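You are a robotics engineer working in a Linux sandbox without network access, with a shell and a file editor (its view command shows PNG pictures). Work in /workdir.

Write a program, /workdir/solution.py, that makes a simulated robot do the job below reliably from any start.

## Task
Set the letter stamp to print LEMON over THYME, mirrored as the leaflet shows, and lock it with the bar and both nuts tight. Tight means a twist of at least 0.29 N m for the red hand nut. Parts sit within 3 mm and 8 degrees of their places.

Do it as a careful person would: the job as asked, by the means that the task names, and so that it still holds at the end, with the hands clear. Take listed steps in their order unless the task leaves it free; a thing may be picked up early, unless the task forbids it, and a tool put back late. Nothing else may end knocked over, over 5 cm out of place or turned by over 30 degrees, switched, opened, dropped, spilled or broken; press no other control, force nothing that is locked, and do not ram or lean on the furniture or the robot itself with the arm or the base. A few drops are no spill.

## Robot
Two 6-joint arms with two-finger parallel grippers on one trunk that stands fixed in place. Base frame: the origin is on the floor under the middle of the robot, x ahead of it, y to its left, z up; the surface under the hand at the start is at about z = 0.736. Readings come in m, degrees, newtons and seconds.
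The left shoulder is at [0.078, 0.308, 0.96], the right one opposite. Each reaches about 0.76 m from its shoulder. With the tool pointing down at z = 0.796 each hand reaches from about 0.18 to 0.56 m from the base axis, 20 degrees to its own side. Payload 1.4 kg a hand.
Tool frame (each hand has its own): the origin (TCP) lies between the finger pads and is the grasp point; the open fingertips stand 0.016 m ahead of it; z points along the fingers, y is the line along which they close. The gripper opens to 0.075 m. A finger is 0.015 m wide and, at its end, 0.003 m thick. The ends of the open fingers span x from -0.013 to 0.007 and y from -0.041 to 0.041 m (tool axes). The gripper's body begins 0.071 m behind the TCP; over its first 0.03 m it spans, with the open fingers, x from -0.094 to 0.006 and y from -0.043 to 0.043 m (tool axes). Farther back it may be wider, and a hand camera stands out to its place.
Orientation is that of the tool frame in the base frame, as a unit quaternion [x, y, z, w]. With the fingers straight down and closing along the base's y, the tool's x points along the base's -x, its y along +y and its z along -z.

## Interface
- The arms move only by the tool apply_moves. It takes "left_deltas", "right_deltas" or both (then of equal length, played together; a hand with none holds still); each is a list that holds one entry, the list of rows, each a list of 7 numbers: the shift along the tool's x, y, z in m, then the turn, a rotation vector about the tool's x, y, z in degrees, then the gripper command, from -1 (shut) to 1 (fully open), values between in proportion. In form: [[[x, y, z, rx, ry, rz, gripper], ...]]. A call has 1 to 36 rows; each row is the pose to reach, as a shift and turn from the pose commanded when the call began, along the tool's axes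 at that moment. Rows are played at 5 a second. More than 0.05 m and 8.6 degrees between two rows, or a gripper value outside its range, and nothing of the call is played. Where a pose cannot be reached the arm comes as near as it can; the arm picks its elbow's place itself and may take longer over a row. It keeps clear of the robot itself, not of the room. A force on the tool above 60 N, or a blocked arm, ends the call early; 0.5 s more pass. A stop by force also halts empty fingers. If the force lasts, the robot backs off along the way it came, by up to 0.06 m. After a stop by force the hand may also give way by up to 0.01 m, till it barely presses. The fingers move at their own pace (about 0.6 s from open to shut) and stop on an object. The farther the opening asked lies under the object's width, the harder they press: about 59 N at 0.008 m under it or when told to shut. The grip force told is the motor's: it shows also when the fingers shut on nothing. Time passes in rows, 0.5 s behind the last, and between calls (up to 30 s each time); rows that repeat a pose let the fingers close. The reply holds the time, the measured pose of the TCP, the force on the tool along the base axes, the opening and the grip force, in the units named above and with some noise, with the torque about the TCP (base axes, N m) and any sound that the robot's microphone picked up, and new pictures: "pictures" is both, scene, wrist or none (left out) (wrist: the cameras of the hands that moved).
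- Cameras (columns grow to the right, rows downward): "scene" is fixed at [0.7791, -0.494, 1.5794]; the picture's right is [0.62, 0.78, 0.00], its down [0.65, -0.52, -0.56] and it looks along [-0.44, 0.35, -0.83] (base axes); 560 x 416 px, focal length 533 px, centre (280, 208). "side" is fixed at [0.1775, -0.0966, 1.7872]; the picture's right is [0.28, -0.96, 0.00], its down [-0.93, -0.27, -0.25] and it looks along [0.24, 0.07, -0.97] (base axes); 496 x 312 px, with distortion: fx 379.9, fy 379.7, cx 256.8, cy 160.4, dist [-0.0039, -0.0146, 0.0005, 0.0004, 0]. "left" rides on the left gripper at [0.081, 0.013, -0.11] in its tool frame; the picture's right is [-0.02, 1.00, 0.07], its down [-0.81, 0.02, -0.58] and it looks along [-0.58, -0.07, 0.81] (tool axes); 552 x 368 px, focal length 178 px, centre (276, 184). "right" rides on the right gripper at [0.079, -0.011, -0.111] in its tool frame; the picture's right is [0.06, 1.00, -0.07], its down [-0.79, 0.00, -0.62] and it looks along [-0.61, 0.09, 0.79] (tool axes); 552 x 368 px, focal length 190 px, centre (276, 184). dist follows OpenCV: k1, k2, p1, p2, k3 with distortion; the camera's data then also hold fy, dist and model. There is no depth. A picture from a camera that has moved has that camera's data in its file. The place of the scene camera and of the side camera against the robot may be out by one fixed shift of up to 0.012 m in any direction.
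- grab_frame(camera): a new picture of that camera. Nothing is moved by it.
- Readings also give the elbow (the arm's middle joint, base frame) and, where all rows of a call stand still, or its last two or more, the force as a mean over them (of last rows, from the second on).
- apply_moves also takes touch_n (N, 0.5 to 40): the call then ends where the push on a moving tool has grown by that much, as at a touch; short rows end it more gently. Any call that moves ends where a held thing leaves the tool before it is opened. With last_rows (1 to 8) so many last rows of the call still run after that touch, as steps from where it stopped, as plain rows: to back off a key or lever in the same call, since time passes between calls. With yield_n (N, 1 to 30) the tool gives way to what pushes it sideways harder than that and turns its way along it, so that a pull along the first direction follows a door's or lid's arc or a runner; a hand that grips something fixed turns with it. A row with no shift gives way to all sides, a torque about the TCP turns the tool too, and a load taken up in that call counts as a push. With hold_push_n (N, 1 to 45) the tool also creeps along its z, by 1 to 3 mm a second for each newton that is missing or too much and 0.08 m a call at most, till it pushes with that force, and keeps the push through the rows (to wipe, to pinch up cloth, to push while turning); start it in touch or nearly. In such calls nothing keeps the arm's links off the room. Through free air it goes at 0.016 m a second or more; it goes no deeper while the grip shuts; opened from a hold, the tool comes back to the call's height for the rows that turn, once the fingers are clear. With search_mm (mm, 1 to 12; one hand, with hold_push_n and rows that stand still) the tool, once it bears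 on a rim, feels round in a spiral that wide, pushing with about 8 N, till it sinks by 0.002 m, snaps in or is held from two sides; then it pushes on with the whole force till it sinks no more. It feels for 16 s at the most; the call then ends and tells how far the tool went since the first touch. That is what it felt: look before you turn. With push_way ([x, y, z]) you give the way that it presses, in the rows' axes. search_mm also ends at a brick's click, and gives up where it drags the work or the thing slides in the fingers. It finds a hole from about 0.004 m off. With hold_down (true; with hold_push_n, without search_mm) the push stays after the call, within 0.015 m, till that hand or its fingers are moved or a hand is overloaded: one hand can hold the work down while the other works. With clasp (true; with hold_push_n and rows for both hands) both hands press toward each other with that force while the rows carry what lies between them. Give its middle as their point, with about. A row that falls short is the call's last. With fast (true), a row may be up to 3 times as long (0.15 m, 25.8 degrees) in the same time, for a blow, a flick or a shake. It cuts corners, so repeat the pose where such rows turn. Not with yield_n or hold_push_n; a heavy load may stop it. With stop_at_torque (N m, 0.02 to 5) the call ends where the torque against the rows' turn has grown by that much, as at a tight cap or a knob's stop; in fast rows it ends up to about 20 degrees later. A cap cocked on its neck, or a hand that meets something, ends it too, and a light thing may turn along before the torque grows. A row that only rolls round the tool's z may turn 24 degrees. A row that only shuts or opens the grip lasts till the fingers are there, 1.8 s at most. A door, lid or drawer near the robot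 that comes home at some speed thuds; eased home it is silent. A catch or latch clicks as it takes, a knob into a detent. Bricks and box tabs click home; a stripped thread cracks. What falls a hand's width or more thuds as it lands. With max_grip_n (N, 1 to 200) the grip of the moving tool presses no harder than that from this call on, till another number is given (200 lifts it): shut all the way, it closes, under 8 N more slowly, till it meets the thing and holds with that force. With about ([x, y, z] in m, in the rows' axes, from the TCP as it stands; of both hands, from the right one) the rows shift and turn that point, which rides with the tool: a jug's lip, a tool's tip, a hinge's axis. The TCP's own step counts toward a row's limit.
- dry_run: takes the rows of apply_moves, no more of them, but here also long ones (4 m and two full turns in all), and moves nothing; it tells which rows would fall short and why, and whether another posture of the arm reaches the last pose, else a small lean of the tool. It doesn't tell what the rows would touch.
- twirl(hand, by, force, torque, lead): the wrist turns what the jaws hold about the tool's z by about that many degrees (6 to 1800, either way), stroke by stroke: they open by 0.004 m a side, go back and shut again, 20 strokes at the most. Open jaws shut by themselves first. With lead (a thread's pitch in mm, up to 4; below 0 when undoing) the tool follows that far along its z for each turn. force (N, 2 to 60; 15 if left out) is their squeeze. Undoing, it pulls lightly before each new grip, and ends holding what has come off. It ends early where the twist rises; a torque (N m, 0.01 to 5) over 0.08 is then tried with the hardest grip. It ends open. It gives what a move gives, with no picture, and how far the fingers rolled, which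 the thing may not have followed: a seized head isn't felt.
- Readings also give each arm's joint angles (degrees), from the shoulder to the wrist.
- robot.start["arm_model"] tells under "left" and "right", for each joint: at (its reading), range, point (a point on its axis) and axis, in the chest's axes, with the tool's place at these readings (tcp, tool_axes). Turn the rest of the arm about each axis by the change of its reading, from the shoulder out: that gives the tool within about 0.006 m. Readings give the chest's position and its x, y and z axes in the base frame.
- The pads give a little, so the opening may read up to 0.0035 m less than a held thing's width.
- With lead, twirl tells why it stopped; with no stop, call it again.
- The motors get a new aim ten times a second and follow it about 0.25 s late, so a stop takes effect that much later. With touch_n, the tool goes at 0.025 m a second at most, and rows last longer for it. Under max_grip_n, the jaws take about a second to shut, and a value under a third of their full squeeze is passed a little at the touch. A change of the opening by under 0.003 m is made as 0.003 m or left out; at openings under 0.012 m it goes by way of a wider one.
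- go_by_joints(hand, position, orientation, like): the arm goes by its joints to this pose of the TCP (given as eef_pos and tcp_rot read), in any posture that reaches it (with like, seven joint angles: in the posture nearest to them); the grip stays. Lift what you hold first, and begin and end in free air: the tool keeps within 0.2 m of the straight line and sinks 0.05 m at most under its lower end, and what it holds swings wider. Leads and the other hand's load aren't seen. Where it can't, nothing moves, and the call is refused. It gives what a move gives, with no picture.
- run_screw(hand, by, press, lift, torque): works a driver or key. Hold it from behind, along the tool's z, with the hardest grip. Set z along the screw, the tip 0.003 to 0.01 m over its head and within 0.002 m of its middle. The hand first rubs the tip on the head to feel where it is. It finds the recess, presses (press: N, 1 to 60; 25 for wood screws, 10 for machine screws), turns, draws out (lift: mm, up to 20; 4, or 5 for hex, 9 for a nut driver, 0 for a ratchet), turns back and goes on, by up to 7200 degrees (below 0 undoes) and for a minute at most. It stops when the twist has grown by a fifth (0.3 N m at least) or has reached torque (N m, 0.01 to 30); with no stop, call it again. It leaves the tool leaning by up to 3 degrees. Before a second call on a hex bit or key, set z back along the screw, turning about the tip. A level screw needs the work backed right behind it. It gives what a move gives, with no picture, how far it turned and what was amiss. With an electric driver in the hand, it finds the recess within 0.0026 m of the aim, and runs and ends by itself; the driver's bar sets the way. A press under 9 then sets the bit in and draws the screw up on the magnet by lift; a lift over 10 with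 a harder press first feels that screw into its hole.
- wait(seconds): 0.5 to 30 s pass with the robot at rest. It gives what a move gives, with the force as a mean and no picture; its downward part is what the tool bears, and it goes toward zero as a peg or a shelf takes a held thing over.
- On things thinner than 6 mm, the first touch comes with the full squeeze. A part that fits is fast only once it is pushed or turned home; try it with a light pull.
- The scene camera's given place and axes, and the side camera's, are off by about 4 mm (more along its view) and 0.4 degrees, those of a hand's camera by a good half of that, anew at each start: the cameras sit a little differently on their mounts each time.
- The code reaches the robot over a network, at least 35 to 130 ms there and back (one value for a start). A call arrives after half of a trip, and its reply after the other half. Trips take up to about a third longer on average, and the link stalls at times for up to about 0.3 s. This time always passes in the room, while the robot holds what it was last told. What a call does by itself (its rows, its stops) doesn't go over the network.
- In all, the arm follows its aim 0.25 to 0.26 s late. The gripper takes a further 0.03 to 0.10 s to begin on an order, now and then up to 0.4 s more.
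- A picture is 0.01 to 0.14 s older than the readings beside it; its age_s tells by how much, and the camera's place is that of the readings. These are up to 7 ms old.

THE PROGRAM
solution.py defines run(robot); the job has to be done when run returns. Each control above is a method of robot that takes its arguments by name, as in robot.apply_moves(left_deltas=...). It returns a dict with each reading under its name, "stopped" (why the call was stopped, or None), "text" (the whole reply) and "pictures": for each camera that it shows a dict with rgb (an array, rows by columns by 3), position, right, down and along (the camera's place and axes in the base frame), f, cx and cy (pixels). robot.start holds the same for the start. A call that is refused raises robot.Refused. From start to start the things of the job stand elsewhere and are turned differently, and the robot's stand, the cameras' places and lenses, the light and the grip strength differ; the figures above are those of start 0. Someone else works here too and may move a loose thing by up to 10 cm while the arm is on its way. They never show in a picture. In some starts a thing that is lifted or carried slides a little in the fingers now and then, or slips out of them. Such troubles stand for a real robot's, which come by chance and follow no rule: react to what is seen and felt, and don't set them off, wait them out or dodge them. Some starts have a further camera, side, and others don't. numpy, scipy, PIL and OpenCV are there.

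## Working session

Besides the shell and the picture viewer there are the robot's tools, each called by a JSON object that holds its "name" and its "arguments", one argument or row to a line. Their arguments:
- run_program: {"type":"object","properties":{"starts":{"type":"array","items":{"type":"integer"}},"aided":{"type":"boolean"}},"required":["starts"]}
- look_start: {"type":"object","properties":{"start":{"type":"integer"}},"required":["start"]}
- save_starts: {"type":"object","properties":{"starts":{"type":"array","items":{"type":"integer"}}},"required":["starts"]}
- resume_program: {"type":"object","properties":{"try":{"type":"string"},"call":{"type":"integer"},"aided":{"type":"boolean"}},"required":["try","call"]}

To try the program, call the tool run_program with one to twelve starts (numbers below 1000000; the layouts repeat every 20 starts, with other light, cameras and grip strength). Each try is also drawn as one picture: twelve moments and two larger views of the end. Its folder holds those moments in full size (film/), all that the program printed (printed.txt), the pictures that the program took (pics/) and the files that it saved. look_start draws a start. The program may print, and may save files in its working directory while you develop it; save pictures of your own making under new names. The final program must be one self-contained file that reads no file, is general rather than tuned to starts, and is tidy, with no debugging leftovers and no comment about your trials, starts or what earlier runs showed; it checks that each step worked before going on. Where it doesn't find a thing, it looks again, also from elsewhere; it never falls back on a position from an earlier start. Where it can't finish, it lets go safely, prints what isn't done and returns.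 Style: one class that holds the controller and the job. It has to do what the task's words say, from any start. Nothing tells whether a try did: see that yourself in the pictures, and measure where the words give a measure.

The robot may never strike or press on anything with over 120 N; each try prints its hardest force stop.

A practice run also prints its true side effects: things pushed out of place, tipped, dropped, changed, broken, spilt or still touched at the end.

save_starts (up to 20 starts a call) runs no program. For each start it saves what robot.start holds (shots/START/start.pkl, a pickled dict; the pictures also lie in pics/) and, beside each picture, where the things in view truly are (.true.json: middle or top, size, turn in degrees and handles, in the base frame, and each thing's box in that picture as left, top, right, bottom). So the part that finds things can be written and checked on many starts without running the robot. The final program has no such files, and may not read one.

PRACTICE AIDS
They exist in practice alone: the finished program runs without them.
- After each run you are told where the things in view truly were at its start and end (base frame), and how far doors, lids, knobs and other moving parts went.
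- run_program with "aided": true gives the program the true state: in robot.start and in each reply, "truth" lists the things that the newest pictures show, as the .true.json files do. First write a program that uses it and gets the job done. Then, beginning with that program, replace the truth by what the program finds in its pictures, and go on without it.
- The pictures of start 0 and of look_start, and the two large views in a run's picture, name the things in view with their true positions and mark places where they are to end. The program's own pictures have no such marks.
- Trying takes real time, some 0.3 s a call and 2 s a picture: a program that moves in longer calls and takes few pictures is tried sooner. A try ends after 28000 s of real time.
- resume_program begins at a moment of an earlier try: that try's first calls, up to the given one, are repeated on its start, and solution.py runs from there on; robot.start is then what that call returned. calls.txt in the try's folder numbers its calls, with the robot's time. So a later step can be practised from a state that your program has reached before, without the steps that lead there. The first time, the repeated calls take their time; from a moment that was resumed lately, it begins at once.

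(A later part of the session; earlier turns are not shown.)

```bash
cd /workdir; cat src/p4_plan.py src/p5_job.py
```

```text
# ---------------------------------------------------------------- arm errors and planning

# How far the readings may be off: six joint zeros, sag of four joints (degrees), the camera's mount (mm, degrees).
ERROR_SPREAD = np.array([2, 2, 2, 3, 3, 3, 1, 1.5, 1.5, 1, 2.5, 2.5, 2.5, 0.25, 0.25, 0.25])
JOINT_FRICTION = np.array([0.03, 0.25, 0.0, 0.5, 0.5, 0.55])
JOINT_DELAY = np.array([0, 0, 0, 0.45, 0.45, 0.45])
VECTOR_UNIT = np.array([MM, MM, MM, 1, 1, 1])
PAD, TIP = 0.010, 0.016
HAND_OUTLINE = np.array([(x, side * y, z) for side in (-1, 1) for x, y, z in (
    (-0.094, 0.047, -0.066), (-0.094, 0.047, -0.1), (0.015, 0.047, -0.066), (0.097, 0.027, -0.095), (0.097, 0.027, -0.125))])


def joint_error(errors, joints):
    """True less read joint angles: a fixed part, and a part that grows with the lever of the arm's weight."""
    q = np.radians(np.moveaxis(joints, -1, 0))
    tool, forearm = -np.sin(q[1] + q[2] + q[3]), np.sin(q[1] + q[2] - 0.24)
    levers = [0 * tool, np.sin(q[1]) + 0.5 * forearm + 0.2 * tool - 1.2, forearm + 0.4 * tool - 1, tool, np.cos(q[4]), 0 * tool]
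    return errors[:6] + np.stack(levers, -1) * np.pad(errors[6:10], 1)


def grid(*axes):
    return [axis.ravel() for axis in np.meshgrid(*axes, indexing="ij")]


def strain(joints):
    """Cost of a posture: it grows near the joints' ends and with a straight elbow, and is infinite beyond."""
    room = np.minimum(joints - JOINT_LOW, JOINT_HIGH - joints) / [10, 10, 30, 6, 20, 12]
    return np.where((room > 0).all(-1), (np.maximum(1 - room, 0)**2).sum(-1), np.inf)


def box_points(low, high, step):
    """Points on the faces of a box."""
    points = np.stack(grid(*(np.linspace(a, b, int((b - a) / step) + 2) for a, b in zip(low, high))), 1)
    return points[((points == low) | (points == high)).any(1)]


def gripper_points(opening):
    """Points on the fingers, the body and the camera of a hand, in its tool frame."""
    parts = [box_points((-0.094, -0.047, -0.1), (0.012, 0.047, -0.066), 0.02),
             box_points((0.067, -0.027, -0.125), (0.097, 0.027, -0.095), 0.02)]
    for side in (-1, 1):
        tip, pad, root = finger_corners(side, opening).reshape(3, 4, 3)
        rings = np.concatenate([np.linspace(tip, pad, 3, endpoint=False), np.linspace(pad, root, 8)])
        parts += [rings.reshape(-1, 3), (rings[:, :2] + rings[:, 2:]).reshape(-1, 3) / 2]
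    return np.concatenate(parts)


def lowest(poses, points):
    """Height of the lowest of the points that ride with each pose."""
    return (poses[..., 2, :3] @ points.T).min(-1) + poses[..., 2, 3]



def ease(count):
    """Shares of a way from 0 to 1, in steps that begin and end gently."""
    return (1 - np.cos(np.linspace(0, np.pi, count + 1))) / 2


def between(begin, end, shares):
    step = to_vector(inv(begin) @ end)
    return np.array([begin @ from_vector(share * step) for share in shares])


def carry_points(poses, points):
    """The points that ride with each of the poses."""
    return points @ np.swapaxes(poses[..., :3, :3], -1, -2) + poses[..., None, :3, 3]


def gap(points, pose, size):
    """Distance from points to a box that stands on the origin of `pose`; below zero inside it."""
    beyond = abs(apply(inv(pose), points) - [0, 0, size[2] / 2]) - size / 2
    return norm(np.maximum(beyond, 0), axis=-1) + np.minimum(beyond.max(-1), 0)


def nearest_turn(name, pose, like):
    """Of the poses in which a part looks the same, the one that is turned most like another."""
    poses = pose @ turn(2, np.arange(0, 360, SYMMETRY.get(name, 360)))
    return poses[(poses[:, :3, :3] * like[:3, :3]).sum((1, 2)).argmax()]


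def along_ray(pose, eye, rise):
    """A pose that is slid along its line of sight until it has risen by that much."""
    ray = (pose - eye)[:3, 3]
    return shift(*ray * rise / min(ray[2], -0.5 * norm(ray))) @ pose


def alike(thing, other, tolerance):
    """Whether two readings show the same part in about the same pose."""
    change = to_vector(inv(other.pose) @ nearest_turn(thing.name, thing.pose, other.pose))
    return thing.name == other.name and norm(change[:3]) < tolerance and norm(change[3:]) < 15


def dipped(scale, side, across, along, height, share=1.0, yaw=0.0):
    """Pose against its seat of a block that is tilted to dip one corner of its foot.

    The corner's place is given in mm from the pocket's corner under it: inward, and up from the rim.
    """
    corner = np.multiply([-SIZE["block"][0] / 2, side * SIZE["block"][1] / 2, 0], scale * MM)
    place = corner + np.multiply([across, -side * along, POCKET_DEPTH * scale + height], MM)
    return turn(2, yaw) @ shift(*place) @ turn(1, -15 * share) @ turn(0, -9.5 * side * share) @ shift(*-corner)


def hooked(place, hole, along, aside, height, pitch=0.0, yaw=0.0):
    """Pose of a part that is tilted about its hole, which lies at `hole` on its x; the offsets from `place` are in mm."""
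    return place @ shift(along * MM, aside * MM, height * MM) @ turn(2, yaw) @ turn(1, pitch) @ shift(-hole)


def tween(*steps):
    """Values for each row, from steps that give the row at which they are reached and then the values."""
    rows, *columns = np.transpose(steps)
    return np.transpose([np.interp(np.arange(rows[-1] + 1), rows, column) for column in columns])


def wobble(steps, amplitudes, period):
    """Adds a swing that dies away at both ends."""
    rows = np.arange(len(steps))
    return steps + np.outer(np.sin(2 * np.pi * rows / period) * np.minimum(rows, rows[::-1]).clip(0, 5) / 5, amplitudes)


# The ways of a block into its pocket (arguments of dipped) and of the bar down its stud (of hooked); a spiral of taps.
INSERTION = tween((0, 4, 4.5, 3, 1, 0), (4, 4, 4.5, -4.5, 1, 0), (12, 1, -8, -4.5, 1, 0), (20, -7, -6, -5.5, 1, 0),
                  (36, -5, -6, -8, 0, 0), (40, -3, -3, -10, 0, 2), (44, 3, 2, -10, 0, -2), (48, 0, 0, -13, 0, 0))
BAR_PITCH = 14
SINKING = wobble(tween((0, 0, 0, -5, BAR_PITCH, 0), (8, -1, 0, -7, 12, 0), (28, 0, 0, -12, 9, 0)), [0, 4, 0, 0, 0], 10)
LOWERING = wobble(tween((0, 0, 0, -12, 9, 0), (25, -1, 0, -10, 1, 0), (60, -1, 0, -21, -3, 0), (66, 0, 0, -21, 0, 0)),
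                  [0, 0, 0, 0, 2.5], 9)
TAPS = 0.8 * MM * np.array([(k**0.5 * np.cos(2.4 * k), k**0.5 * np.sin(2.4 * k)) for k in range(20)])


def upright(hand, poses, roll=0.0):
    """Level poses in the same places, turned so that the wrist of a hand on a nut there is rolled that far."""
    level = turn(2, heading((poses[..., :3, 3] - ARM_BASE[hand]).T) - 90 - roll)
    level[..., :3, 3] = poses[..., :3, 3]
    return level


@lru_cache(maxsize=None)
def grips_of(kind, scale):
    """Ways to hold a part: the tool's poses in its frame, the widths held, and the costs of carrying and of fitting it so.

    A lean above zero tips the hand toward its camera. A block is held off-centre, so that the fingers miss its neighbour.
    """
    leans, back = [-50, -40, -30, -20, -10, 0, 7, 14, 21, 30, 38, 44, 49], 0
    if kind == "block":
        x, yaw, lean = grid([0], range(0, 360, 90), range(-90, 91, 10))
        z, width, cost = STEM - 6, np.where(yaw % 180, *STEM_SIZE), 0 * x
        usable = [(yaw == 0) & (abs(lean - 20) <= 10), (yaw == 180) & (abs(lean) <= 20)]
        fitting = np.select(usable, [((lean - 15) / 15)**2, (lean / 20)**2], np.inf)
        back = np.select(usable, [10 - 0.18 * lean, -3.5 - 0.1 * lean]) * MM
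    elif kind == "nut":
        x, yaw, lean, back = grid([0], [90], leans, [0, 0.004, 0.008])
        z, width, cost = 9.5, SIZE["nut"][0] + 0 * x, (back / 0.003)**2
        fitting = np.where((lean == 0) & (back == 0), 0, np.inf)
    elif kind == "bar":
        x, yaw, lean = grid([-62, -30, 0, 30, 62], [0], leans)
        z, width, cost = 7.5, SIZE["bar"][1] + 0 * x, abs(x) / 50
        fitting = np.where((x == 62) & (abs(lean - BAR_PITCH) < 8), ((lean - BAR_PITCH) / 5)**2, np.inf)
    elif kind == "stamp":
        x, yaw, lean = grid([-STUD_X, STUD_X], [yaw for yaw in range(0, 360, 15) if abs(yaw % 180 - 90) <= 45], leans)
        z, width = PLATE + 9, 5 + 0 * x
        fitting = cost = ((yaw % 180 - 90) / 25)**2
    else:
        x, yaw, lean = grid([0], [0, 180], leans)
        z, width = PLATE + 11, SIZE["bar"][1] + 2 * STEM_SIZE[1] + 0 * x
        fitting = cost = (lean / 40)**2
    poses = shift(x * scale * MM, 0, z * scale * MM) @ turn(2, yaw) @ shift(-back) @ turn(1, -lean) @ DOWN @ shift(z=-PAD)
    return SimpleNamespace(poses=poses, widths=width * scale * MM, carrying=cost, fitting=fitting)


@lru_cache(maxsize=None)
def braces(scale):
    """The tool's poses beside the stamp in which shut fingers keep it from turning along with the nut on its +x stud."""
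    yaw, outward, aside = grid(range(0, 360, 45), (15, 30, 45), (-20, 0, 20))
    stud = STUD_X * scale * MM
    poses = shift(-stud, 0, 0.012) @ turn(1, -outward) @ turn(0, aside) @ turn(2, yaw) @ DOWN @ shift(z=-TIP)
    points = carry_points(poses, gripper_points(0.0))
    poses = shift(y=SIZE["stamp"][1] / 2 * scale * MM - np.where(points[..., 2] < PLATE * MM, points[..., 1], 1).min(1)) @ poses
    return poses[norm(carry_points(poses, gripper_points(0.0))[..., :2] - [stud, 0], axis=2).min(1) > 0.13]


# ---------------------------------------------------------------- the controller and the job

OPEN, SHUT = 0.075, 0.0
FINGER_ROOM = 0.016
ROUGH_TABLE_HEIGHT = 0.736
TRAVEL_HEIGHT = 0.072
TRUNK_FRONT = 0.15
GROUND_CELL = 0.004
RELAY_COST = 4.0
TIGHT = 0.42
PARK = {hand: shift(0.28, 1.15 * ARM_BASE[hand][1], 0.95) @ DOWN for hand in HANDS}


class StampSetter:
    """A step that meets a setback raises InterruptedError and is begun again; RuntimeError gives the job up."""

    def __init__(self, robot):
        self.robot, self.reply = robot, robot.start
        self.table, self.scale = ROUGH_TABLE_HEIGHT, 1.0
        self.things, self.fitted, self.tight, self.arms = [], (), (), {}
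        self.stamp = self.berth = self.ground = self.middle = None
        self.limits = (0.5, -0.4, 0.4)
        for hand in HANDS:
            mount = inv(self.read_pose(hand)) @ camera_pose(robot.grab_frame(camera=hand)["pictures"][hand])
            self.arms[hand] = SimpleNamespace(aim=self.read_pose(hand), opening=OPEN, given_mount=mount, parked=False,
                                              errors=np.zeros(len(ERROR_SPREAD)), load=None, failed_grasps=[])

    # ------------------------------------------------------------ readings

    def read_pose(self, hand):
        pose = shift(*self.reply[hand + "_eef_pos"])
        pose[:3, :3] = Rotation.from_quat(self.reply[hand + "_tcp_rot"]).as_matrix()
        return pose

    def true_pose(self, hand, joints):
        return forward(hand, joints + joint_error(self.arms[hand].errors, joints))

    def tool(self, hand):
        return self.true_pose(hand, inverse(hand, self.read_pose(hand)))

    def joints_for(self, hand, poses):
        joints, errors = inverse(hand, poses), self.arms[hand].errors
        return joints - joint_error(errors, joints - joint_error(errors, joints))

    def mount(self, hand):
        arm = self.arms[hand]
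        return arm.given_mount @ from_vector(arm.errors[10:] * VECTOR_UNIT)

    def size_of(self, name):
        return np.multiply(SIZE[kind_of(name)], self.scale * MM)

    def corners_of(self, name, margin=0.0):
        length, width, height = self.size_of(name)
        return np.array([(*p, z) for p in rectangle(length + 2 * margin, width + 2 * margin) for z in (-margin, height + margin)])

    def seat_pose(self, seat, stamp=None):
        return (self.stamp.pose if stamp is None else stamp) @ shift(*np.multiply(seat[1:], self.scale * MM))

    def pending(self):
        """The seats that are not done with, in their order."""
        return [seat for seat in SEATS if seat not in (self.tight if seat[0] == "nut" else self.fitted)]

    def look(self, hand):
        """A picture from a hand's camera, without the fingers and the gripper's body."""
        tool, opening = self.tool(hand), self.reply[hand + "_opening"]
        view = make_view(self.robot.grab_frame(camera=hand)["pictures"][hand], tool @ self.mount(hand))
        body = list(product((-0.09, 0.014), (-0.048, 0.048), (-0.066, -0.16)))
        for corners in (finger_corners(-1, opening), finger_corners(1, opening), body):
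            hide(view, apply(tool, corners))
        view.hand, view.joints = hand, inverse(hand, self.read_pose(hand))
        return view

    # ------------------------------------------------------------ moving

    def play(self, hand, joints, **options):
        """Runs through rows of joint angles; False if one of the stops in `options` ended them early."""
        arm = self.arms[hand]
        poses = forward(hand, np.clip(joints, JOINT_LOW - 4, JOINT_HIGH + 4))
        for first in range(0, len(poses), 36):
            part = poses[first:first + 36]
            rows = [[*row, 2 * arm.opening / OPEN - 1] for row in to_vector(inv(arm.aim) @ part).tolist()]
            self.reply = self.robot.apply_moves(**{hand + "_deltas": [rows]}, fast=not options, **options)
            ended = self.reply["stopped"] or "out of reach" in self.reply["text"]
            arm.aim, arm.parked = self.read_pose(hand) if ended else part[-1], False
            if arm.load and self.reply[hand + "_opening"] < 0.4 * arm.load.width:
                raise InterruptedError("the load slipped out")
            if ended and not options:
                raise InterruptedError(self.reply["stopped"] or "out of reach")
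            if ended:
                return False
        return True

    def set_fingers(self, hand, opening):
        """Opens or shuts the fingers, with the arm's aim eased to where the arm is."""
        arm, joints = self.arms[hand], inverse(hand, self.read_pose(hand))
        if norm((arm.aim - self.read_pose(hand))[:3, 3]) > 0.002 and opening > arm.opening:
            self.play(hand, [joints])
        arm.opening = opening
        self.play(hand, [joints, joints])

    def follow(self, hand, poses, **options):
        """Moves the tool through poses; each joint's aim leads by what its friction and its delay (in rows) hold it back."""
        joints = self.joints_for(hand, np.concatenate([[self.tool(hand)], poses, poses[-1:]]))
        steps = np.diff(joints, axis=0)
        lead = JOINT_FRICTION * np.clip(steps[:-1] / 0.002, -1, 1) + JOINT_DELAY * steps[1:]
        return self.play(hand, joints[1:-1] + lead, **options)

    def glide(self, hand, *goals, speed=0.06):
        """Moves the tool along straight lines."""
        lines = []
        for begin, end in zip((self.tool(hand), *goals), goals):
            way = norm(to_vector(inv(begin) @ end) * [1, 1, 1, MM, MM, MM])
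            lines.append(between(begin, end, ease(round(2.5 + 5 * way / speed))[1:]))
        self.follow(hand, np.concatenate(lines))

    def settle(self, hand, goal, tolerance=0.001):
        """Brings the tool to a pose in free air as closely as the joints allow."""
        for _ in range(3):
            q0 = inverse(hand, self.read_pose(hand))  #dev
            self.glide(hand, goal)
            note("  settle", (goal - self.tool(hand))[:3, 3] * 1000, "dq", self.joints_for(hand, goal) - q0, "res", self.joints_for(hand, goal) - inverse(hand, self.read_pose(hand)))
            if norm((goal - self.tool(hand))[:3, 3]) < tolerance:
                break

    def riding_points(self, hand):
        """Outermost points of a hand and of its load, in the tool's frame."""
        arm = self.arms[hand]
        parts = [HAND_OUTLINE, finger_corners(-1, arm.opening), finger_corners(1, arm.opening)]
        if arm.load:
            parts.append(apply(arm.load.held, self.corners_of(arm.load.name)))
        return np.concatenate(parts)

    def raised(self, hand, pose):
        """The pose above this one from which a hand may travel; where reach is short, it lies nearer to the shoulder."""
        rise = max(0.0, self.table + TRAVEL_HEIGHT - lowest(pose, self.riding_points(hand)))
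        inward = (ARM_BASE[hand] - pose[:3, 3])[:2]
        poses = shift(*np.outer(inward / norm(inward), np.arange(0, 0.1, 0.004)), rise) @ pose
        return poses[within_limits(self.joints_for(hand, poses)).argmax()]

    def rise(self, hand):
        tool = self.tool(hand)
        above = self.raised(hand, tool)
        if norm((above - tool)[:2, 3]) > 0.005 and above[2, 3] - tool[2, 3] > 0.03:
            self.glide(hand, shift(z=0.03) @ tool, above, speed=0.1)
        elif above[2, 3] - tool[2, 3] > 0.005:
            self.glide(hand, above, speed=0.1)

    def travel(self, hand, goal):
        """Goes by the joints to a pose in free air, sinking no lower than the straight line would."""
        if goal is not PARK[hand]:
            self.park(other_than(hand))
        self.rise(hand)
        begin, end = inverse(hand, self.arms[hand].aim), self.joints_for(hand, goal)
        for count in range(2, 80):
            share = ease(count)
            poses = self.true_pose(hand, begin + share[:, None] * (end - begin))
            low = lowest(poses, self.riding_points(hand))
            poses[:, 2, 3] += np.maximum(low[0] + share * (low[-1] - low[0]) - low, 0)
            steps = to_vector(inv(poses[:-1]) @ poses[1:])
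            if max(norm(steps[:, :3], axis=1).max() / 0.05, norm(steps[:, 3:], axis=1).max() / 21) < min(count / 7, 1)**2:
                break
        self.play(hand, self.joints_for(hand, np.concatenate([poses[1:], poses[-1:]])))

    def move_over(self, hand, pose):
        self.travel(hand, self.raised(hand, pose))

    def park(self, hand):
        if not self.arms[hand].parked:
            self.travel(hand, PARK[hand])
            self.arms[hand].parked = True

    def in_bounds(self, hand, poses):
        """Whether the hand keeps off the trunk, the other hand, the table and whatever stands round the things."""
        x, y, z = np.moveaxis(carry_points(poses, HAND_OUTLINE), -1, 0)
        far, right, left = self.limits
        return ((x > TRUNK_FRONT) & (x < far + 0.3 * (z - self.table)) & (y > right) & (y < left)
                & (y * np.sign(ARM_BASE[hand][1]) > -0.22) & (z > self.table)).all(-1)

    def view_from_above(self, hands, spot, distance, floor, roll=None):
        """A picture of a spot by the hand that is best placed, with no part of it under `floor`; None if out of reach."""
        tilts, rolls, ahead, aside = grid(range(-20, 61, 10), range(-100, 101, 20), (5, 15, 25), range(-45, 46, 15))
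        choices = []
        for hand in hands:
            poses = turn(2, heading(spot - ARM_BASE[hand])) @ turn(1, -tilts) @ turn(2, rolls) @ DOWN
            rays = (poses @ turn(1, -ahead) @ turn(0, aside))[:, :3, 2]
            poses[:, :3, 3] = spot - poses[:, :3, :3] @ self.mount(hand)[:3, 3]
            away = (self.table + floor - lowest(poses, self.riding_points(hand))) / np.maximum(-rays[:, 2], 1e-3)
            away = np.maximum(away, distance)
            poses[:, :3, 3] -= rays * away[:, None]
            change = rolls - (-inverse(hand, self.arms[hand].aim)[5] if roll is None else roll)
            cost = (5 * away + 5 * (1 + rays[:, 2]) + abs(change) / 120 + (aside / 60)**2 + ((ahead - 15) / 25)**2
                    + 0.2 * strain(self.joints_for(hand, poses)) + np.where(self.in_bounds(hand, poses), 0, np.inf))
            choices.append((cost.min(), hand, poses[cost.argmin()]))
        cost, hand, pose = min(choices)
        if np.isinf(cost):
            return None
        self.rise(hand)
        self.arms[hand].opening = SHUT if self.arms[hand].load else OPEN
        self.travel(hand, pose)
        return self.look(hand)
```

```bash
cd /workdir; cat src/p6_look.py
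```

```text
    # ------------------------------------------------------------ the look round

    def spot_stamp(self):
        """Rough pose of the stamp: the one on which the cameras agree best."""
        shape, found = shape_of("stamp", self.scale, self.fitted), []
        for camera in self.robot.start["pictures"]:
            if camera in HANDS:
                view = self.look(camera)
            else:
                picture = self.robot.grab_frame(camera=camera)["pictures"][camera]
                view = make_view(picture, camera_pose(picture))
            poses = shift(0.5, 0, self.table) @ turn(2, np.arange(-180, 0, 10))
            for likeness, guess in seek(view, shape, poses, self.table + PLATE * MM, 0.36, 0.003, 3):
                match = fit(view, shape, guess, [15, 15, 15, 3, 3, 10])
                found.append((likeness * (0.3 + match.score) * match.seen, guess))
        support = [sum(score for score, other in found if norm(other[:3, 3] - pose[:3, 3]) < 0.04) + own for own, pose in found]
        note("spot", max(support, default=0))
        return found[np.argmax(support)][1] if max(support, default=0) > 0.7 else None

    def survey(self, x, y):
        """Pictures of the table round a point, from many postures of both arms."""
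        views = []
        for hand in HANDS:
            side = np.sign(ARM_BASE[hand][1])
            across = np.linspace(np.clip(y + side * 0.4, -0.48, 0.48), y / 2 + side * 0.04, 4)
            spots = ([(x - 0.14, y, 0) for y in across] + [(x, y, side * roll) for roll in (-80, 0, 80)]
                     + [(x + 0.1, y, side * 70) for y in across[::-1]] + [(x - 0.02, y, side * -60) for y in across[:3]])
            views += [self.view_from_above([hand], np.array([*spot, self.table + PLATE * MM]), 0.19, 0.11, roll)
                      for *spot, roll in spots]
        return [view for view in views if view]

    def place_of(self, sighting):
        """Pose of what a picture showed, by the present knowledge of the arm's errors and the parts' scale."""
        local = sighting.local.copy()
        local[:3, 3] *= self.scale / sighting.scale
        return sighting.view.pose @ local

    def calibrate(self, views, groups):
        """Finds the arms' errors, the table's height and the parts' scale with which the sightings of each thing agree."""
        sightings = [sighting for group in groups for sighting in group]
        owner = np.repeat(np.arange(len(groups)), [len(group) for group in groups])
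        local = np.array([sighting.local for sighting in sightings])
        joints = np.array([sighting.view.joints for sighting in sightings])
        hands = np.array([sighting.view.hand for sighting in sightings])
        scales = np.array([sighting.scale for sighting in sightings])
        noise = np.diag(np.square([0.8, 0.8, 0.8, 0.25, 0.25, 0.25]))
        weights = np.array([inv(np.linalg.cholesky(inv(sighting.firmness + 1e-4 * np.eye(6)) + noise)) for sighting in sightings])
        yaws = np.array([heading(self.place_of(sighting)[:, 0]) for sighting in sightings])
        periods = np.array([SYMMETRY.get(sighting.name, 180) for sighting in sightings])
        places = np.array([[*self.place_of(group[0])[:2, 3] / MM, 0, heading(self.place_of(group[0])[:, 0])] for group in groups])
        flips = np.round((yaws - places[owner, 3]) / periods) * periods
        lifts = np.array([0.3 if group[0].name == "stamp" else 2.0 for group in groups])

        def adopt(values):
            for hand, errors in zip(HANDS, values[2:34].reshape(2, -1)):
                self.arms[hand].errors = errors * ERROR_SPREAD
            self.table, self.scale = ROUGH_TABLE_HEIGHT + 0.007 * values[0], 1 + 0.05 * values[1]
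            return values[34:].reshape(-1, 4)

        def residuals(values, tolerance):
            x, y, lift, yaw = adopt(values)[owner].T
            seen = local.copy()
            seen[:, :3, 3] *= (self.scale / scales)[:, None]
            for hand in HANDS:
                seen[hands == hand] = self.true_pose(hand, joints[hands == hand]) @ self.mount(hand) @ seen[hands == hand]
            error = to_vector(shift(-x * MM, -y * MM, -self.table - lift * MM) @ seen @ turn(2, -yaw - flips)) / VECTOR_UNIT
            error = np.einsum("nij,nj->ni", weights, error)
            error /= (1 + (error**2).sum(1, keepdims=True) / tolerance**2)**0.42
            return np.concatenate([error.ravel(), values[:34], values[36::4] / lifts])

        values = np.concatenate([[(self.table - ROUGH_TABLE_HEIGHT) / 0.007, (self.scale - 1) / 0.05],
                                 *(self.arms[hand].errors / ERROR_SPREAD for hand in HANDS), places.ravel()])
        for tolerance in (10, 3):
            values = least_squares(residuals, values, args=(tolerance,), max_nfev=20, ftol=1e-4).x
        adopt(values)
        note("calib", len(sightings), self.table * 1000, self.scale * 100)
        for view in views:
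            view.pose = self.true_pose(view.hand, view.joints) @ self.mount(view.hand)

    def sight_stamp(self, view, fitted, poses, reach, rises=(0,)):
        """The stamp in a picture, sought round the given poses; at several heights while the arm's errors are unknown."""
        shape = shape_of("stamp", self.scale, fitted)
        found = [item for rise in rises
                 for item in seek(view, shape, shift(z=rise) @ poses, poses[0, 2, 3] + rise + PLATE * MM, reach, 0.003)]
        likeness, guess = max(found, key=lambda item: item[0], default=(0, None))
        spread = [15, 15, 15, 4, 4, 10] if len(rises) > 1 else [8, 8, 2, 0.4, 0.4, 6]
        return [match_part(view, "stamp", self.scale, guess, spread, (2, 1), fitted)] if likeness > 0.3 else []

    def group(self, sightings, tolerance, label=str):
        """Sightings that show one and the same thing, the clearest first."""
        groups = []
        for sighting in sorted(sightings, key=lambda sighting: -sighting.quality):
            gaps = [norm((self.place_of(sighting) - self.place_of(group[0]))[:2, 3])
                    if label(group[0].name) == label(sighting.name) else np.inf for group in groups]
            if min(gaps, default=np.inf) < tolerance:
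                groups[np.argmin(gaps)].append(sighting)
            else:
                groups.append([sighting])
        return groups

    def sight_all(self, views, kinds):
        return [sighting for view, kind in product(views, kinds)
                for sighting in sight(view, kind, np.array([*view.pose[:2, 3], self.table]), 0.24, self.scale, 2.0)]

    def middle_of(self, thing):
        return apply(thing.pose, [0, 0, self.size_of(thing.name)[2] / 2])

    def enlist(self, views, sightings):
        """Adds the things that the sightings show, and as unread blocks of no trust whatever else stands out."""
        clutter, places = mosaic(views, np.array([*self.middle, self.table + 0.008]), GROUND_CELL, standing_out)
        clutter, found = blur(clutter, 1.5), []
        for group in self.group(sightings, 0.008, kind_of):
            weights = np.array([0.55 * item.quality**3 * (0.25 / norm(item.local[:3, 3]))**4 for item in group])
            votes = [weights[[other.name == item.name for other in group]].sum() for item in group]
            best = group[np.argmax(votes + 0.01 * weights)]
            if max(votes) > 0.6 or self.ground_at(clutter, self.place_of(best)[:3, 3]) > 0.2:
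                found.append(SimpleNamespace(name=best.name, pose=self.place_of(best), trust=max(votes), checked=False))
        found.sort(key=lambda thing: (thing.name != "stamp", -thing.trust))
        found += [SimpleNamespace(name="?", pose=shift(*places[at][:2], self.table), trust=0.0, checked=False)
                  for at in peaks(clutter, 0.25, 3, 80)]
        for thing in found:
            x, y = thing.pose[:2, 3] - self.middle
            room = self.room_at(thing.pose[:3, 3], trust=-1)
            if room > 0.004 if thing.trust > 0.3 else room > 0.011 and -0.28 < x < 0.26 and abs(y) < 0.55:
                self.things.append(thing)

    def map_ground(self, views):
        """Maps the mats and how far each point of the table lies from an edge of a mat or of the known table."""
        plan, places = mosaic(views, np.array([*self.middle, self.table]), GROUND_CELL,
                              lambda tone: np.dstack([tone[..., 1] - tone[..., 0], np.gradient(tone, axis=1)]))
        x, y = places[..., 0], places[..., 1]
        sure = np.array([self.middle_of(thing) for thing in self.things if thing.trust > 0.3])
        low, high = sure.min(0), np.maximum(sure.max(0), self.middle_of(self.stamp) + 0.09)
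        self.limits = [high[0] + 0.025, min(self.limits[1], low[1] - 0.06), max(self.limits[2], high[1] + 0.06)]
        mats = np.zeros(x.shape, np.uint8)
        green = (plan[..., 0] > 0.4) & (x > low[0]) & (x < self.limits[0])
        for outline in cv2.findContours(green.astype(np.uint8), cv2.RETR_EXTERNAL, cv2.CHAIN_APPROX_SIMPLE)[0]:
            if cv2.contourArea(outline) * GROUND_CELL**2 > 0.003:
                cv2.fillConvexPoly(mats, np.round(cv2.boxPoints(cv2.minAreaRect(outline))).astype(np.int32), 1)
        edges = []
        for slope in np.arange(-0.2, 0.2, 0.01):
            nearest = (sure[:, 0] - slope * sure[:, 1]).min()
            line = np.round((nearest - x + slope * y) / GROUND_CELL)
            edges += [(norm(plan[line == k, 1:].clip(-0.1, 0.1).sum(0)), slope, nearest - k * GROUND_CELL) for k in range(4, 36)]
        _, slope, front = max(edges)
        note("front edge", slope, front, max(edges)[0], np.median([e[0] for e in edges]))
        inside = x - slope * y - front
        known = (inside > 0.008) & (x < high[0]) & (y > low[1] - 0.1) & (y < high[1] + 0.1)
        footing = sum(ndimage.distance_transform_edt(known & (mats == on), GROUND_CELL) for on in (0, 1))
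        self.ground = SimpleNamespace(places=places, mats=mats, footing=footing, inside=inside)

    def ground_at(self, layer, points):
        """Values of a map of the table at the given points."""
        cells = np.round((points[..., :2] - self.middle) / GROUND_CELL * [1, -1]).astype(int) + len(layer) // 2
        return layer[cells[..., 1].clip(0, len(layer) - 1), cells[..., 0].clip(0, len(layer) - 1)]

    def look_round(self):
        """Finds the stamp, then the arms' errors, the loose parts and the free table."""
        for hand in HANDS:
            self.park(hand)
        rough = self.spot_stamp()
        if rough is None:
            for hand in HANDS:
                self.view_from_above([hand], np.array([0.48, ARM_BASE[hand][1] / 3, self.table]), 0.3, 0.15)
                rough = self.spot_stamp() if rough is None else rough
        if rough is None:
            raise RuntimeError("the stamp is not in view")
        self.middle = rough[:2, 3]
        self.limits = rough[[0, 1, 1], 3] + [0.11, -0.48, 0.48]
        views = self.survey(*self.middle)
        self.views = views  #dev
        stamps = [sighting for view in views
                  for sighting in self.sight_stamp(view, (), rough @ turn(2, [-7, 0, 7]), 0.09, np.arange(-0.03, 0.04, 0.012))
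                  if sighting.quality > 0.6]
        if len(stamps) < 3:
            raise InterruptedError("the stamp was not seen clearly")
        self.calibrate(views, [max(self.group(stamps, 0.06), key=len)])
        parts = self.sight_all(views, ("block", "nut", "bar"))
        for tolerance in (0.02, 0.01):
            self.calibrate(views, [group for group in self.group(stamps + parts, tolerance) if len(group) > 2])
        self.enlist(views, max(self.group(stamps, 0.008), key=len) + parts)
        self.stamp = self.things[0]
        self.map_ground(views)
        note("things", *[f"{t.name}:{t.trust:.2f}{versus(self, t)}" for t in self.things if t.trust or "FALSE" not in versus(self, t)], len(self.things))
        note("errors", *[self.arms[h].errors for h in HANDS])

    # ------------------------------------------------------------ keeping track of things

    def locate_stamp(self, view, loose=()):
        """Renews the stamp's pose from a picture, with `loose` parts lying on it; False if the picture doesn't show it."""
        load, fitted = self.arms[view.hand].load, self.fitted + loose
        if load:
            fingers = np.concatenate([finger_corners(side, load.width) for side in (-1, 1)])
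            for corners in (apply(load.held, self.corners_of(load.name, 0.002)), fingers):
                hide(view, apply(self.tool(view.hand), corners))
        guess = shift(*self.stamp.pose[:2, 3], self.table) @ turn(2, heading(self.stamp.pose[:, 0]))
        found = [match_part(view, "stamp", self.scale, guess, [8, 8, 2, 0.4, 0.4, 4], (2, 1), fitted)]
        found += self.sight_stamp(view, fitted, guess @ turn(2, [-5, 0, 5]), 0.03)
        if max(sighting.quality for sighting in found) < 0.55:
            found += self.sight_stamp(view, fitted, guess @ turn(2, np.arange(0, 360, 6)), 0.14)
        best = max(found, key=lambda sighting: sighting.quality)
        note("  stamp", [f.quality for f in found], best.seen, to_vector(inv(guess) @ best.pose) / VECTOR_UNIT)
        if best.quality > 0.42:
            self.stamp.pose = best.pose if self.fitted else nearest_turn("stamp", best.pose, guess)
        return best.quality > 0.42

    def search_stamp(self, hand):
        """Looks for the stamp from higher up and from several sides, also where the fixed cameras see it."""
        for roll, distance in product((0, 70, -70), (0.28, 0.2)):
            rough = self.spot_stamp() if roll and distance < 0.25 else None
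            if rough is not None:
                self.stamp.pose = nearest_turn("stamp", rough, self.stamp.pose)
            view = self.view_from_above([hand], self.stamp.pose[:3, 3], distance, TRAVEL_HEIGHT, roll)
            if view and self.locate_stamp(view):
                return
        raise RuntimeError("the stamp is not in view")

    def confirm(self, view, thing):
        """Refines a loose thing's place from a close picture; gives how clearly the picture shows it there, turned that way.

        The thing is sought on the level, or, if it is seen from low down, on a slope that faces the camera.
        """
        ray = (thing.pose - view.pose)[:3, 3]
        line = view.pose[:3, 3] + np.outer(np.linspace(0, 0.93, 30), ray)
        for other in self.things:
            if other is not thing and other.trust > 0.3 and gap(line, other.pose, self.size_of(other.name)).min() < 0.003:
                hide(view, apply(other.pose, self.corners_of(other.name, 0.001)))
        slope = max(0.0, 45 - np.degrees(np.arcsin(-ray[2] / norm(ray))))
        frame = turn(1, slope) @ turn(2, -heading(ray))
        view, pose = altered(view, pose=frame @ view.pose), frame @ thing.pose
        top = apply(pose, [0, 0, self.size_of(thing.name)[2]])[2]
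        found = seek(view, shape_of(thing.name, self.scale), pose[None], top, 0.014, 0.002 if thing.name == "bar" else 0.001)
        matches = [match_part(view, thing.name, self.scale, guess, (4, 4, 0.1, 0.05, 0.05, 0.3 if slope else 1.5))
                   for guess in [pose] + [guess for _, guess in found]]
        best = max(matches, key=lambda match: match.quality)
        note("  confirm", thing.name, [m.quality for m in matches], best.score, best.detail, best.seen, to_vector(inv(pose) @ best.pose) / VECTOR_UNIT)
        snap(best, "confirm")  #dev
        if best.quality > 0.3:
            thing.pose = inv(frame) @ best.pose
        return best.quality

    def sight_near(self, view, thing):
        """The best sighting at a thing's place, or else one nearby that no other thing accounts for."""
        centre, kind = self.middle_of(thing), kind_of(thing.name)
        centre[2] = self.table + self.ground_at(self.ground.mats, centre) * MAT * MM
        for reach, least in ((0.02, 0.5), (0.14, 0.6))[:1 + (thing.trust > 0.3)]:
            found = [sighting for kind in ((kind, "?") if kind == "block" else (kind,))
                     for sighting in sight(view, kind, centre, reach, self.scale)
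                     if sighting.quality > least and self.room_at(self.middle_of(sighting), thing, 0.3) > 0.004]
            note("  near", thing.name, reach, [(f.name, f.quality) for f in found])
            if found:
                return max(found, key=lambda sighting: sighting.quality - 0.1 * (sighting.name == "?"))
        return None

    def examine(self, thing):
        """Looks at a thing from several sides until two readings agree; strikes it off the list if it isn't there."""
        readings, seen = [altered(thing)], False
        for roll in (None, -60, 60, 0):
            view = self.view_from_above(HANDS, self.middle_of(thing), 0.15, TRAVEL_HEIGHT, roll)
            best = view and self.sight_near(view, thing)
            if best:
                thing.name, thing.pose, thing.checked, seen = best.name, best.pose, True, True
                note("  at", versus(self, thing))
                if any(alike(best, reading, 0.008) for reading in readings):
                    thing.trust = 1.0
                    return
                readings.append(best)
            elif not seen and (thing.trust <= 0.3 or roll is not None):
                break
        thing.trust = 0.1
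        if not seen:
            self.forget(thing)

    def forget(self, thing):
        self.things = [other for other in self.things if other is not thing]

    def find(self, name):
        """The loose part of that name, or else a block that has yet to be stood up and read."""
        wanted = [seat[0] for seat in self.pending()]
        for searches in range(3):
            if searches:
                views = self.survey(*self.middle + [0.06 * (3 - 2 * searches), 0])
                self.enlist(views, self.sight_all(views, [kind_of(name)]))
            while True:
                known = [thing for thing in self.things if thing.trust > 0.3]
                names = [thing.name for thing in known]
                for thing in known:
                    if thing.name == name and thing.checked:
                        return thing
                doubtful = [thing for thing in self.things if kind_of(thing.name) == kind_of(name) and not thing.checked
                            and (thing.name == name or thing.trust < 0.6 or names.count(thing.name) > wanted.count(thing.name))]
                if not doubtful:
                    break
                self.examine(max(doubtful, key=lambda thing: (thing.name == name, thing.name in wanted, thing.trust)))
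            if kind_of(name) == "block" and "?" in names:
                return known[names.index("?")]
        raise RuntimeError(f"no {name} was found")
```

```bash
cd /workdir; cat src/p7_plan.py
```

```text
    # ------------------------------------------------------------ planning

    def room_at(self, points, without=None, trust=0.0):
        """Distance from points to the nearest thing; the stamp counts as high as its type."""
        room = np.full(points.shape[:-1], 1.0)
        for thing in self.things:
            if thing is not without and thing.trust > trust:
                size = self.size_of(thing.name) * ([1, 1, 1.8] if thing.name == "stamp" else 1)
                room = np.minimum(room, gap(points, thing.pose, size))
        return room

    def effort(self, hand, poses):
        """Cost of bringing the tool to each pose and of lifting it from there; infinite where it can't be done."""
        cost, steep = np.full(poses.shape[:-2], np.inf), poses[..., 2, 2] < -0.55
        poses = poses[steep]
        cost[steep] = (strain(self.joints_for(hand, poses)) + 0.3 * strain(self.joints_for(hand, shift(z=0.03) @ poses))
                       + 2 * (1 + poses[:, 2, 2]) + np.where(self.in_bounds(hand, poses), 0, np.inf))
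        for failed in self.arms[hand].failed_grasps:
            cost[steep] += 2 * np.exp(-(((poses - failed) / [0.7, 0.7, 0.7, 0.03])**2).sum((1, 2)))
        return cost

    def crowding(self, poses, opening, thing):
        """Cost of how near the open hand comes to other things and to the set type at each pose."""
        points = carry_points(poses, gripper_points(opening))
        room = self.room_at(points, thing)
        if self.fitted:
            room = np.minimum(room, gap(points, self.stamp.pose, self.size_of("stamp") * [0.45, 0.63, 1.8]))
        return (np.maximum(0.012 - room.min(-1), 0) / 0.004)**3

    def bracing_effort(self, hand, seat, stamps):
        """The poses in which a hand may brace the stamp for a nut, and their costs, for each pose of the stamp."""
        stamps = stamps @ turn(2, 180 * (seat[1] < 0))
        poses, askew = stamps[:, None] @ braces(self.scale), 1 + stamps[:, 1, 0] * np.sign(ARM_BASE[hand][1])
        return poses, self.effort(hand, poses) + (5 * askew[:, None])**2

    def fitting_effort(self, hand, seat, stamps):
        """Cost of fitting a part with each grip, for each pose of the stamp."""
        grips, place = grips_of(kind_of(seat[0]), self.scale), self.seat_pose(seat, stamps)
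        usable = np.isfinite(grips.fitting)

        def effort(poses):
            return self.effort(hand, poses[:, None] @ grips.poses[usable])

        cost = np.tile(grips.fitting, (len(stamps), 1))
        if seat[0] == "nut":
            cost[:, usable] += 2 * effort(upright(hand, place))
        elif seat[0] == "bar":
            cost[:, usable] += effort(place) + effort(place @ turn(1, BAR_PITCH)) + self.effort(hand, self.on_far_end(stamps))[:, None]
        else:
            cost[:, usable] += effort(place) + np.minimum(*(effort(place @ dipped(self.scale, side, 0, 0, 0)) for side in (-1, 1)))
        return cost

    def tightening_effort(self, hand, seat, stamps):
        return self.fitting_effort(hand, seat, stamps).min(1) + self.bracing_effort(other_than(hand), seat, stamps)[1].min(1)

    def stamp_path(self, berth):
        return between(self.stamp.pose, berth, np.linspace(0, 1, 9))

    def room_by_path(self, points, berth):
        return np.min([gap(points, pose, self.size_of("stamp")) for pose in self.stamp_path(berth)], 0)

    def resting_places(self, thing):
        """Poses in which a part could be put down for a while, and their costs."""
        spots = self.ground.places[::5, ::5][self.ground.footing[::5, ::5] > 0.02]
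        spots = spots + np.outer(self.ground_at(self.ground.mats, spots), [0, 0, MAT * MM])
        attitudes = turn(2, np.arange(0, 360, 15))
        if thing.pose[2, 2] < 0.7:
            lying = shift(*-self.middle_of(thing)[:2], -lowest(thing.pose, self.corners_of(thing.name))) @ thing.pose
            attitudes = np.concatenate([attitudes, attitudes @ lying])
        poses = shift(*spots.T)[:, None] @ attitudes
        length = self.size_of(thing.name)[0] / 2 - 0.01
        points = carry_points(poses, np.outer(np.linspace(-length, length, 7) if thing.name == "bar" else [0], [1, 0, 0]))
        room = np.minimum.reduce([self.room_at(points, thing), self.room_by_path(points, self.berth),
                                  self.ground_at(self.ground.footing, points) + 0.012]).min(-1)
        cost = np.where(room > 0.03, (np.maximum(0.055 - room, 0) / 0.02)**2, np.inf)
        tiles = np.round(spots[:, :2] / 0.06) @ [1, 100]
        order = np.argsort(cost.min(1) + 0.1 * spots[:, 0])
        chosen = order[np.unique(tiles[order], return_index=True)[1]]
        usable = np.isfinite(cost[chosen])
        return poses[chosen][usable], cost[chosen][usable]

    def plan(self, thing, seat, direct=True):
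        """The best hand and grip for a part, and where to put it down if it can't go to its seat in that grip."""
        grips = grips_of(kind_of(thing.name), self.scale)
        turns = turn(2, np.arange(0, 360, SYMMETRY.get(thing.name, 360)))
        opening = grips.widths.max() + FINGER_ROOM

        def efforts(poses):
            return np.concatenate([self.effort(hand, poses[..., None, :, :] @ grips.poses) + grips.carrying for hand in HANDS], -1)

        slacks = np.array([0, -10, 10, -20, 20] if thing.name != "bar" and thing.pose[2, 2] > 0.7 else [0])
        starts = (thing.pose @ turns[:, None] @ turn(2, slacks)).reshape(-1, 4, 4)
        takes = efforts(starts) + np.tile(slacks / 7, len(turns))[:, None]**2
        which, ways = np.nonzero(np.isfinite(takes))
        takes[which, ways] += self.crowding(starts[which] @ grips.poses[ways % len(grips.poses)], opening, thing)
        fits = np.concatenate([self.fitting_effort(hand, seat, self.berth[None])[0] for hand in HANDS])
        take = takes.min(0)
        choices = [((take + fits).min() if direct else np.inf, (take + fits).argmin(), None)]
        if choices[0][0] > take.min() + fits.min() + RELAY_COST:
            spots, spot_costs = self.resting_places(thing)
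            rests = efforts(spots) + spot_costs[:, None]
            retakes = np.min([rests] + [efforts(spots @ other) + spot_costs[:, None] for other in turns[1:]], 0)
            onward = fits
            for _ in range(3):
                relays = RELAY_COST + rests + np.minimum((retakes + onward).min(1, keepdims=True), 50)
                onward = np.minimum(fits, relays.min(0, initial=np.inf))
            total = take + relays
            which, ways = np.unravel_index(np.argsort(total, axis=None)[:300], total.shape)
            costs = total[which, ways] + self.crowding(spots[which] @ grips.poses[ways % len(grips.poses)], opening, thing)
            choices += zip(costs, ways, spots[which])
        cost, way, spot = min(choices, key=lambda choice: choice[0])
        if np.isinf(cost):
            raise RuntimeError(f"the {thing.name} is out of reach")
        hand, k = divmod(way, len(grips.poses))
        same, slack = divmod(takes[:, way].argmin(), len(slacks))
        thing.pose = thing.pose @ turns[same]
        note("plan", thing.name, HANDS[hand], "cost", cost, "take", take[way], "grip", k, "slack", slacks[slack], "tilt", np.degrees(np.arccos(-(thing.pose @ grips.poses[k])[2, 2].clip(-1, 1))), "direct" if spot is None else spot[:2, 3])
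        return SimpleNamespace(hand=HANDS[hand], grip=grips.poses[k], slack=slacks[slack], width=grips.widths[k], spot=spot)

    def seat_effort(self, seat, stamps):
        """Cost of a seat's work for each pose of the stamp."""
        effort = self.tightening_effort if seat[0] == "nut" else lambda *arguments: self.fitting_effort(*arguments).min(1)
        return np.array([effort(hand, seat, stamps) for hand in HANDS])

    def workload(self, stamps):
        """Cost of the rest of the job for each pose of the stamp.

        A part on the far side has to be handed over, and the stamp can be moved again once the type is set.
        """
        costs = {}
        for seat in self.pending():
            places = [thing.pose[:3, 3] for thing in self.things if thing.name == seat[0]] or [self.stamp.pose[:3, 3]]
            far = [[np.mean(norm((places - ARM_BASE[hand])[:, :2], axis=1) > 0.55)] for hand in HANDS]
            costs[seat] = (self.seat_effort(seat, stamps) + 0.5 * RELAY_COST * np.array(far)).min(0)
        setting = [costs.pop(seat) for seat in TYPE_SEATS if seat in costs]
        return sum(setting) + np.minimum(sum(costs.values()), 2 * RELAY_COST if setting else np.inf)

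    def in_the_way(self, berth):
        return [thing for thing in self.things if thing is not self.stamp and thing.trust and self.room_by_path(
            apply(thing.pose, box_points(*self.corners_of(thing.name)[[4, 1]], 0.03)), berth).min() < 0.012]

    def rim_of(self, stamps):
        """Points round the stamp's foot in each pose."""
        length, width, _ = self.size_of("stamp")
        return carry_points(stamps, box_points((-length / 2, -width / 2, 0.002), (length / 2, width / 2, 0.002), 0.02))

    def footing_of(self, stamps):
        """How far within the bare table the stamp stands in each pose."""
        return self.ground_at(self.ground.footing * (1 - self.ground.mats), self.rim_of(stamps)).min(-1)

    def overhangs(self):
        return self.ground_at(self.ground.inside, self.rim_of(self.stamp.pose)).min() < 0

    def choose_berth(self):
        """The best place for the stamp, and the hand and grip that carry it there; with the bar on, it is slid by its type."""
        sliding = BAR_SEAT in self.fitted
        grips = grips_of("type" if sliding else "stamp", self.scale)
        spots = self.ground.places[::4, ::4][(self.ground.footing * (1 - self.ground.mats))[::4, ::4] > 0.04]
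        berths = (shift(*spots.T)[:, None] @ turn(2, np.arange(0, 360, 10))).reshape(-1, 4, 4)
        berths = berths[self.footing_of(berths) > 0.006]
        work = self.workload(berths) + (np.maximum(0.03 - self.footing_of(berths), 0) / 0.009)**2
        best = np.argsort(work)[:400]
        berths, work, choices = berths[best], work[best], []
        for _ in range(1 if self.fitted else 2):
            start = self.stamp.pose = self.stamp.pose @ turn(2, 0 if self.fitted else 180)
            choices.append((self.workload(start[None])[0] + RELAY_COST * (10 * self.overhangs() - 1), start, start, None, 0))
            way = norm(to_vector(inv(start) @ berths) * [8, 8, 8, 0, 0, 0.02], axis=1)
            way += [0.7 * RELAY_COST * len(self.in_the_way(berth)) for berth in berths]
            if sliding:
                way += [2 * RELAY_COST * (self.footing_of(self.stamp_path(berth)) == 0).sum() for berth in berths]
            for hand in HANDS:
                take = (self.effort(hand, start @ grips.poses) + grips.carrying
                        + self.crowding(start @ grips.poses, grips.widths[0] + FINGER_ROOM, self.stamp))
                cost = (work + way)[:, None] + take + self.effort(hand, berths[:, None] @ grips.poses)
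                which, k = np.unravel_index(cost.argmin(), cost.shape)
                choices.append((cost.min(), start, berths[which], hand, k))
        cost, self.stamp.pose, self.berth, hand, k = min(choices, key=lambda choice: choice[0])
        note("berth", cost, "work", self.workload(self.berth[None]), self.berth[:2, 3], heading(self.berth[:, 0]), "from", self.stamp.pose[:2, 3], heading(self.stamp.pose[:, 0]), hand, k, [t.name for t in self.in_the_way(self.berth)])
        if np.isinf(cost):
            raise RuntimeError("the stamp can't be brought within reach")
        return SimpleNamespace(hand=hand, grip=grips.poses[k], slack=0, width=grips.widths[k], spot=self.berth)
```

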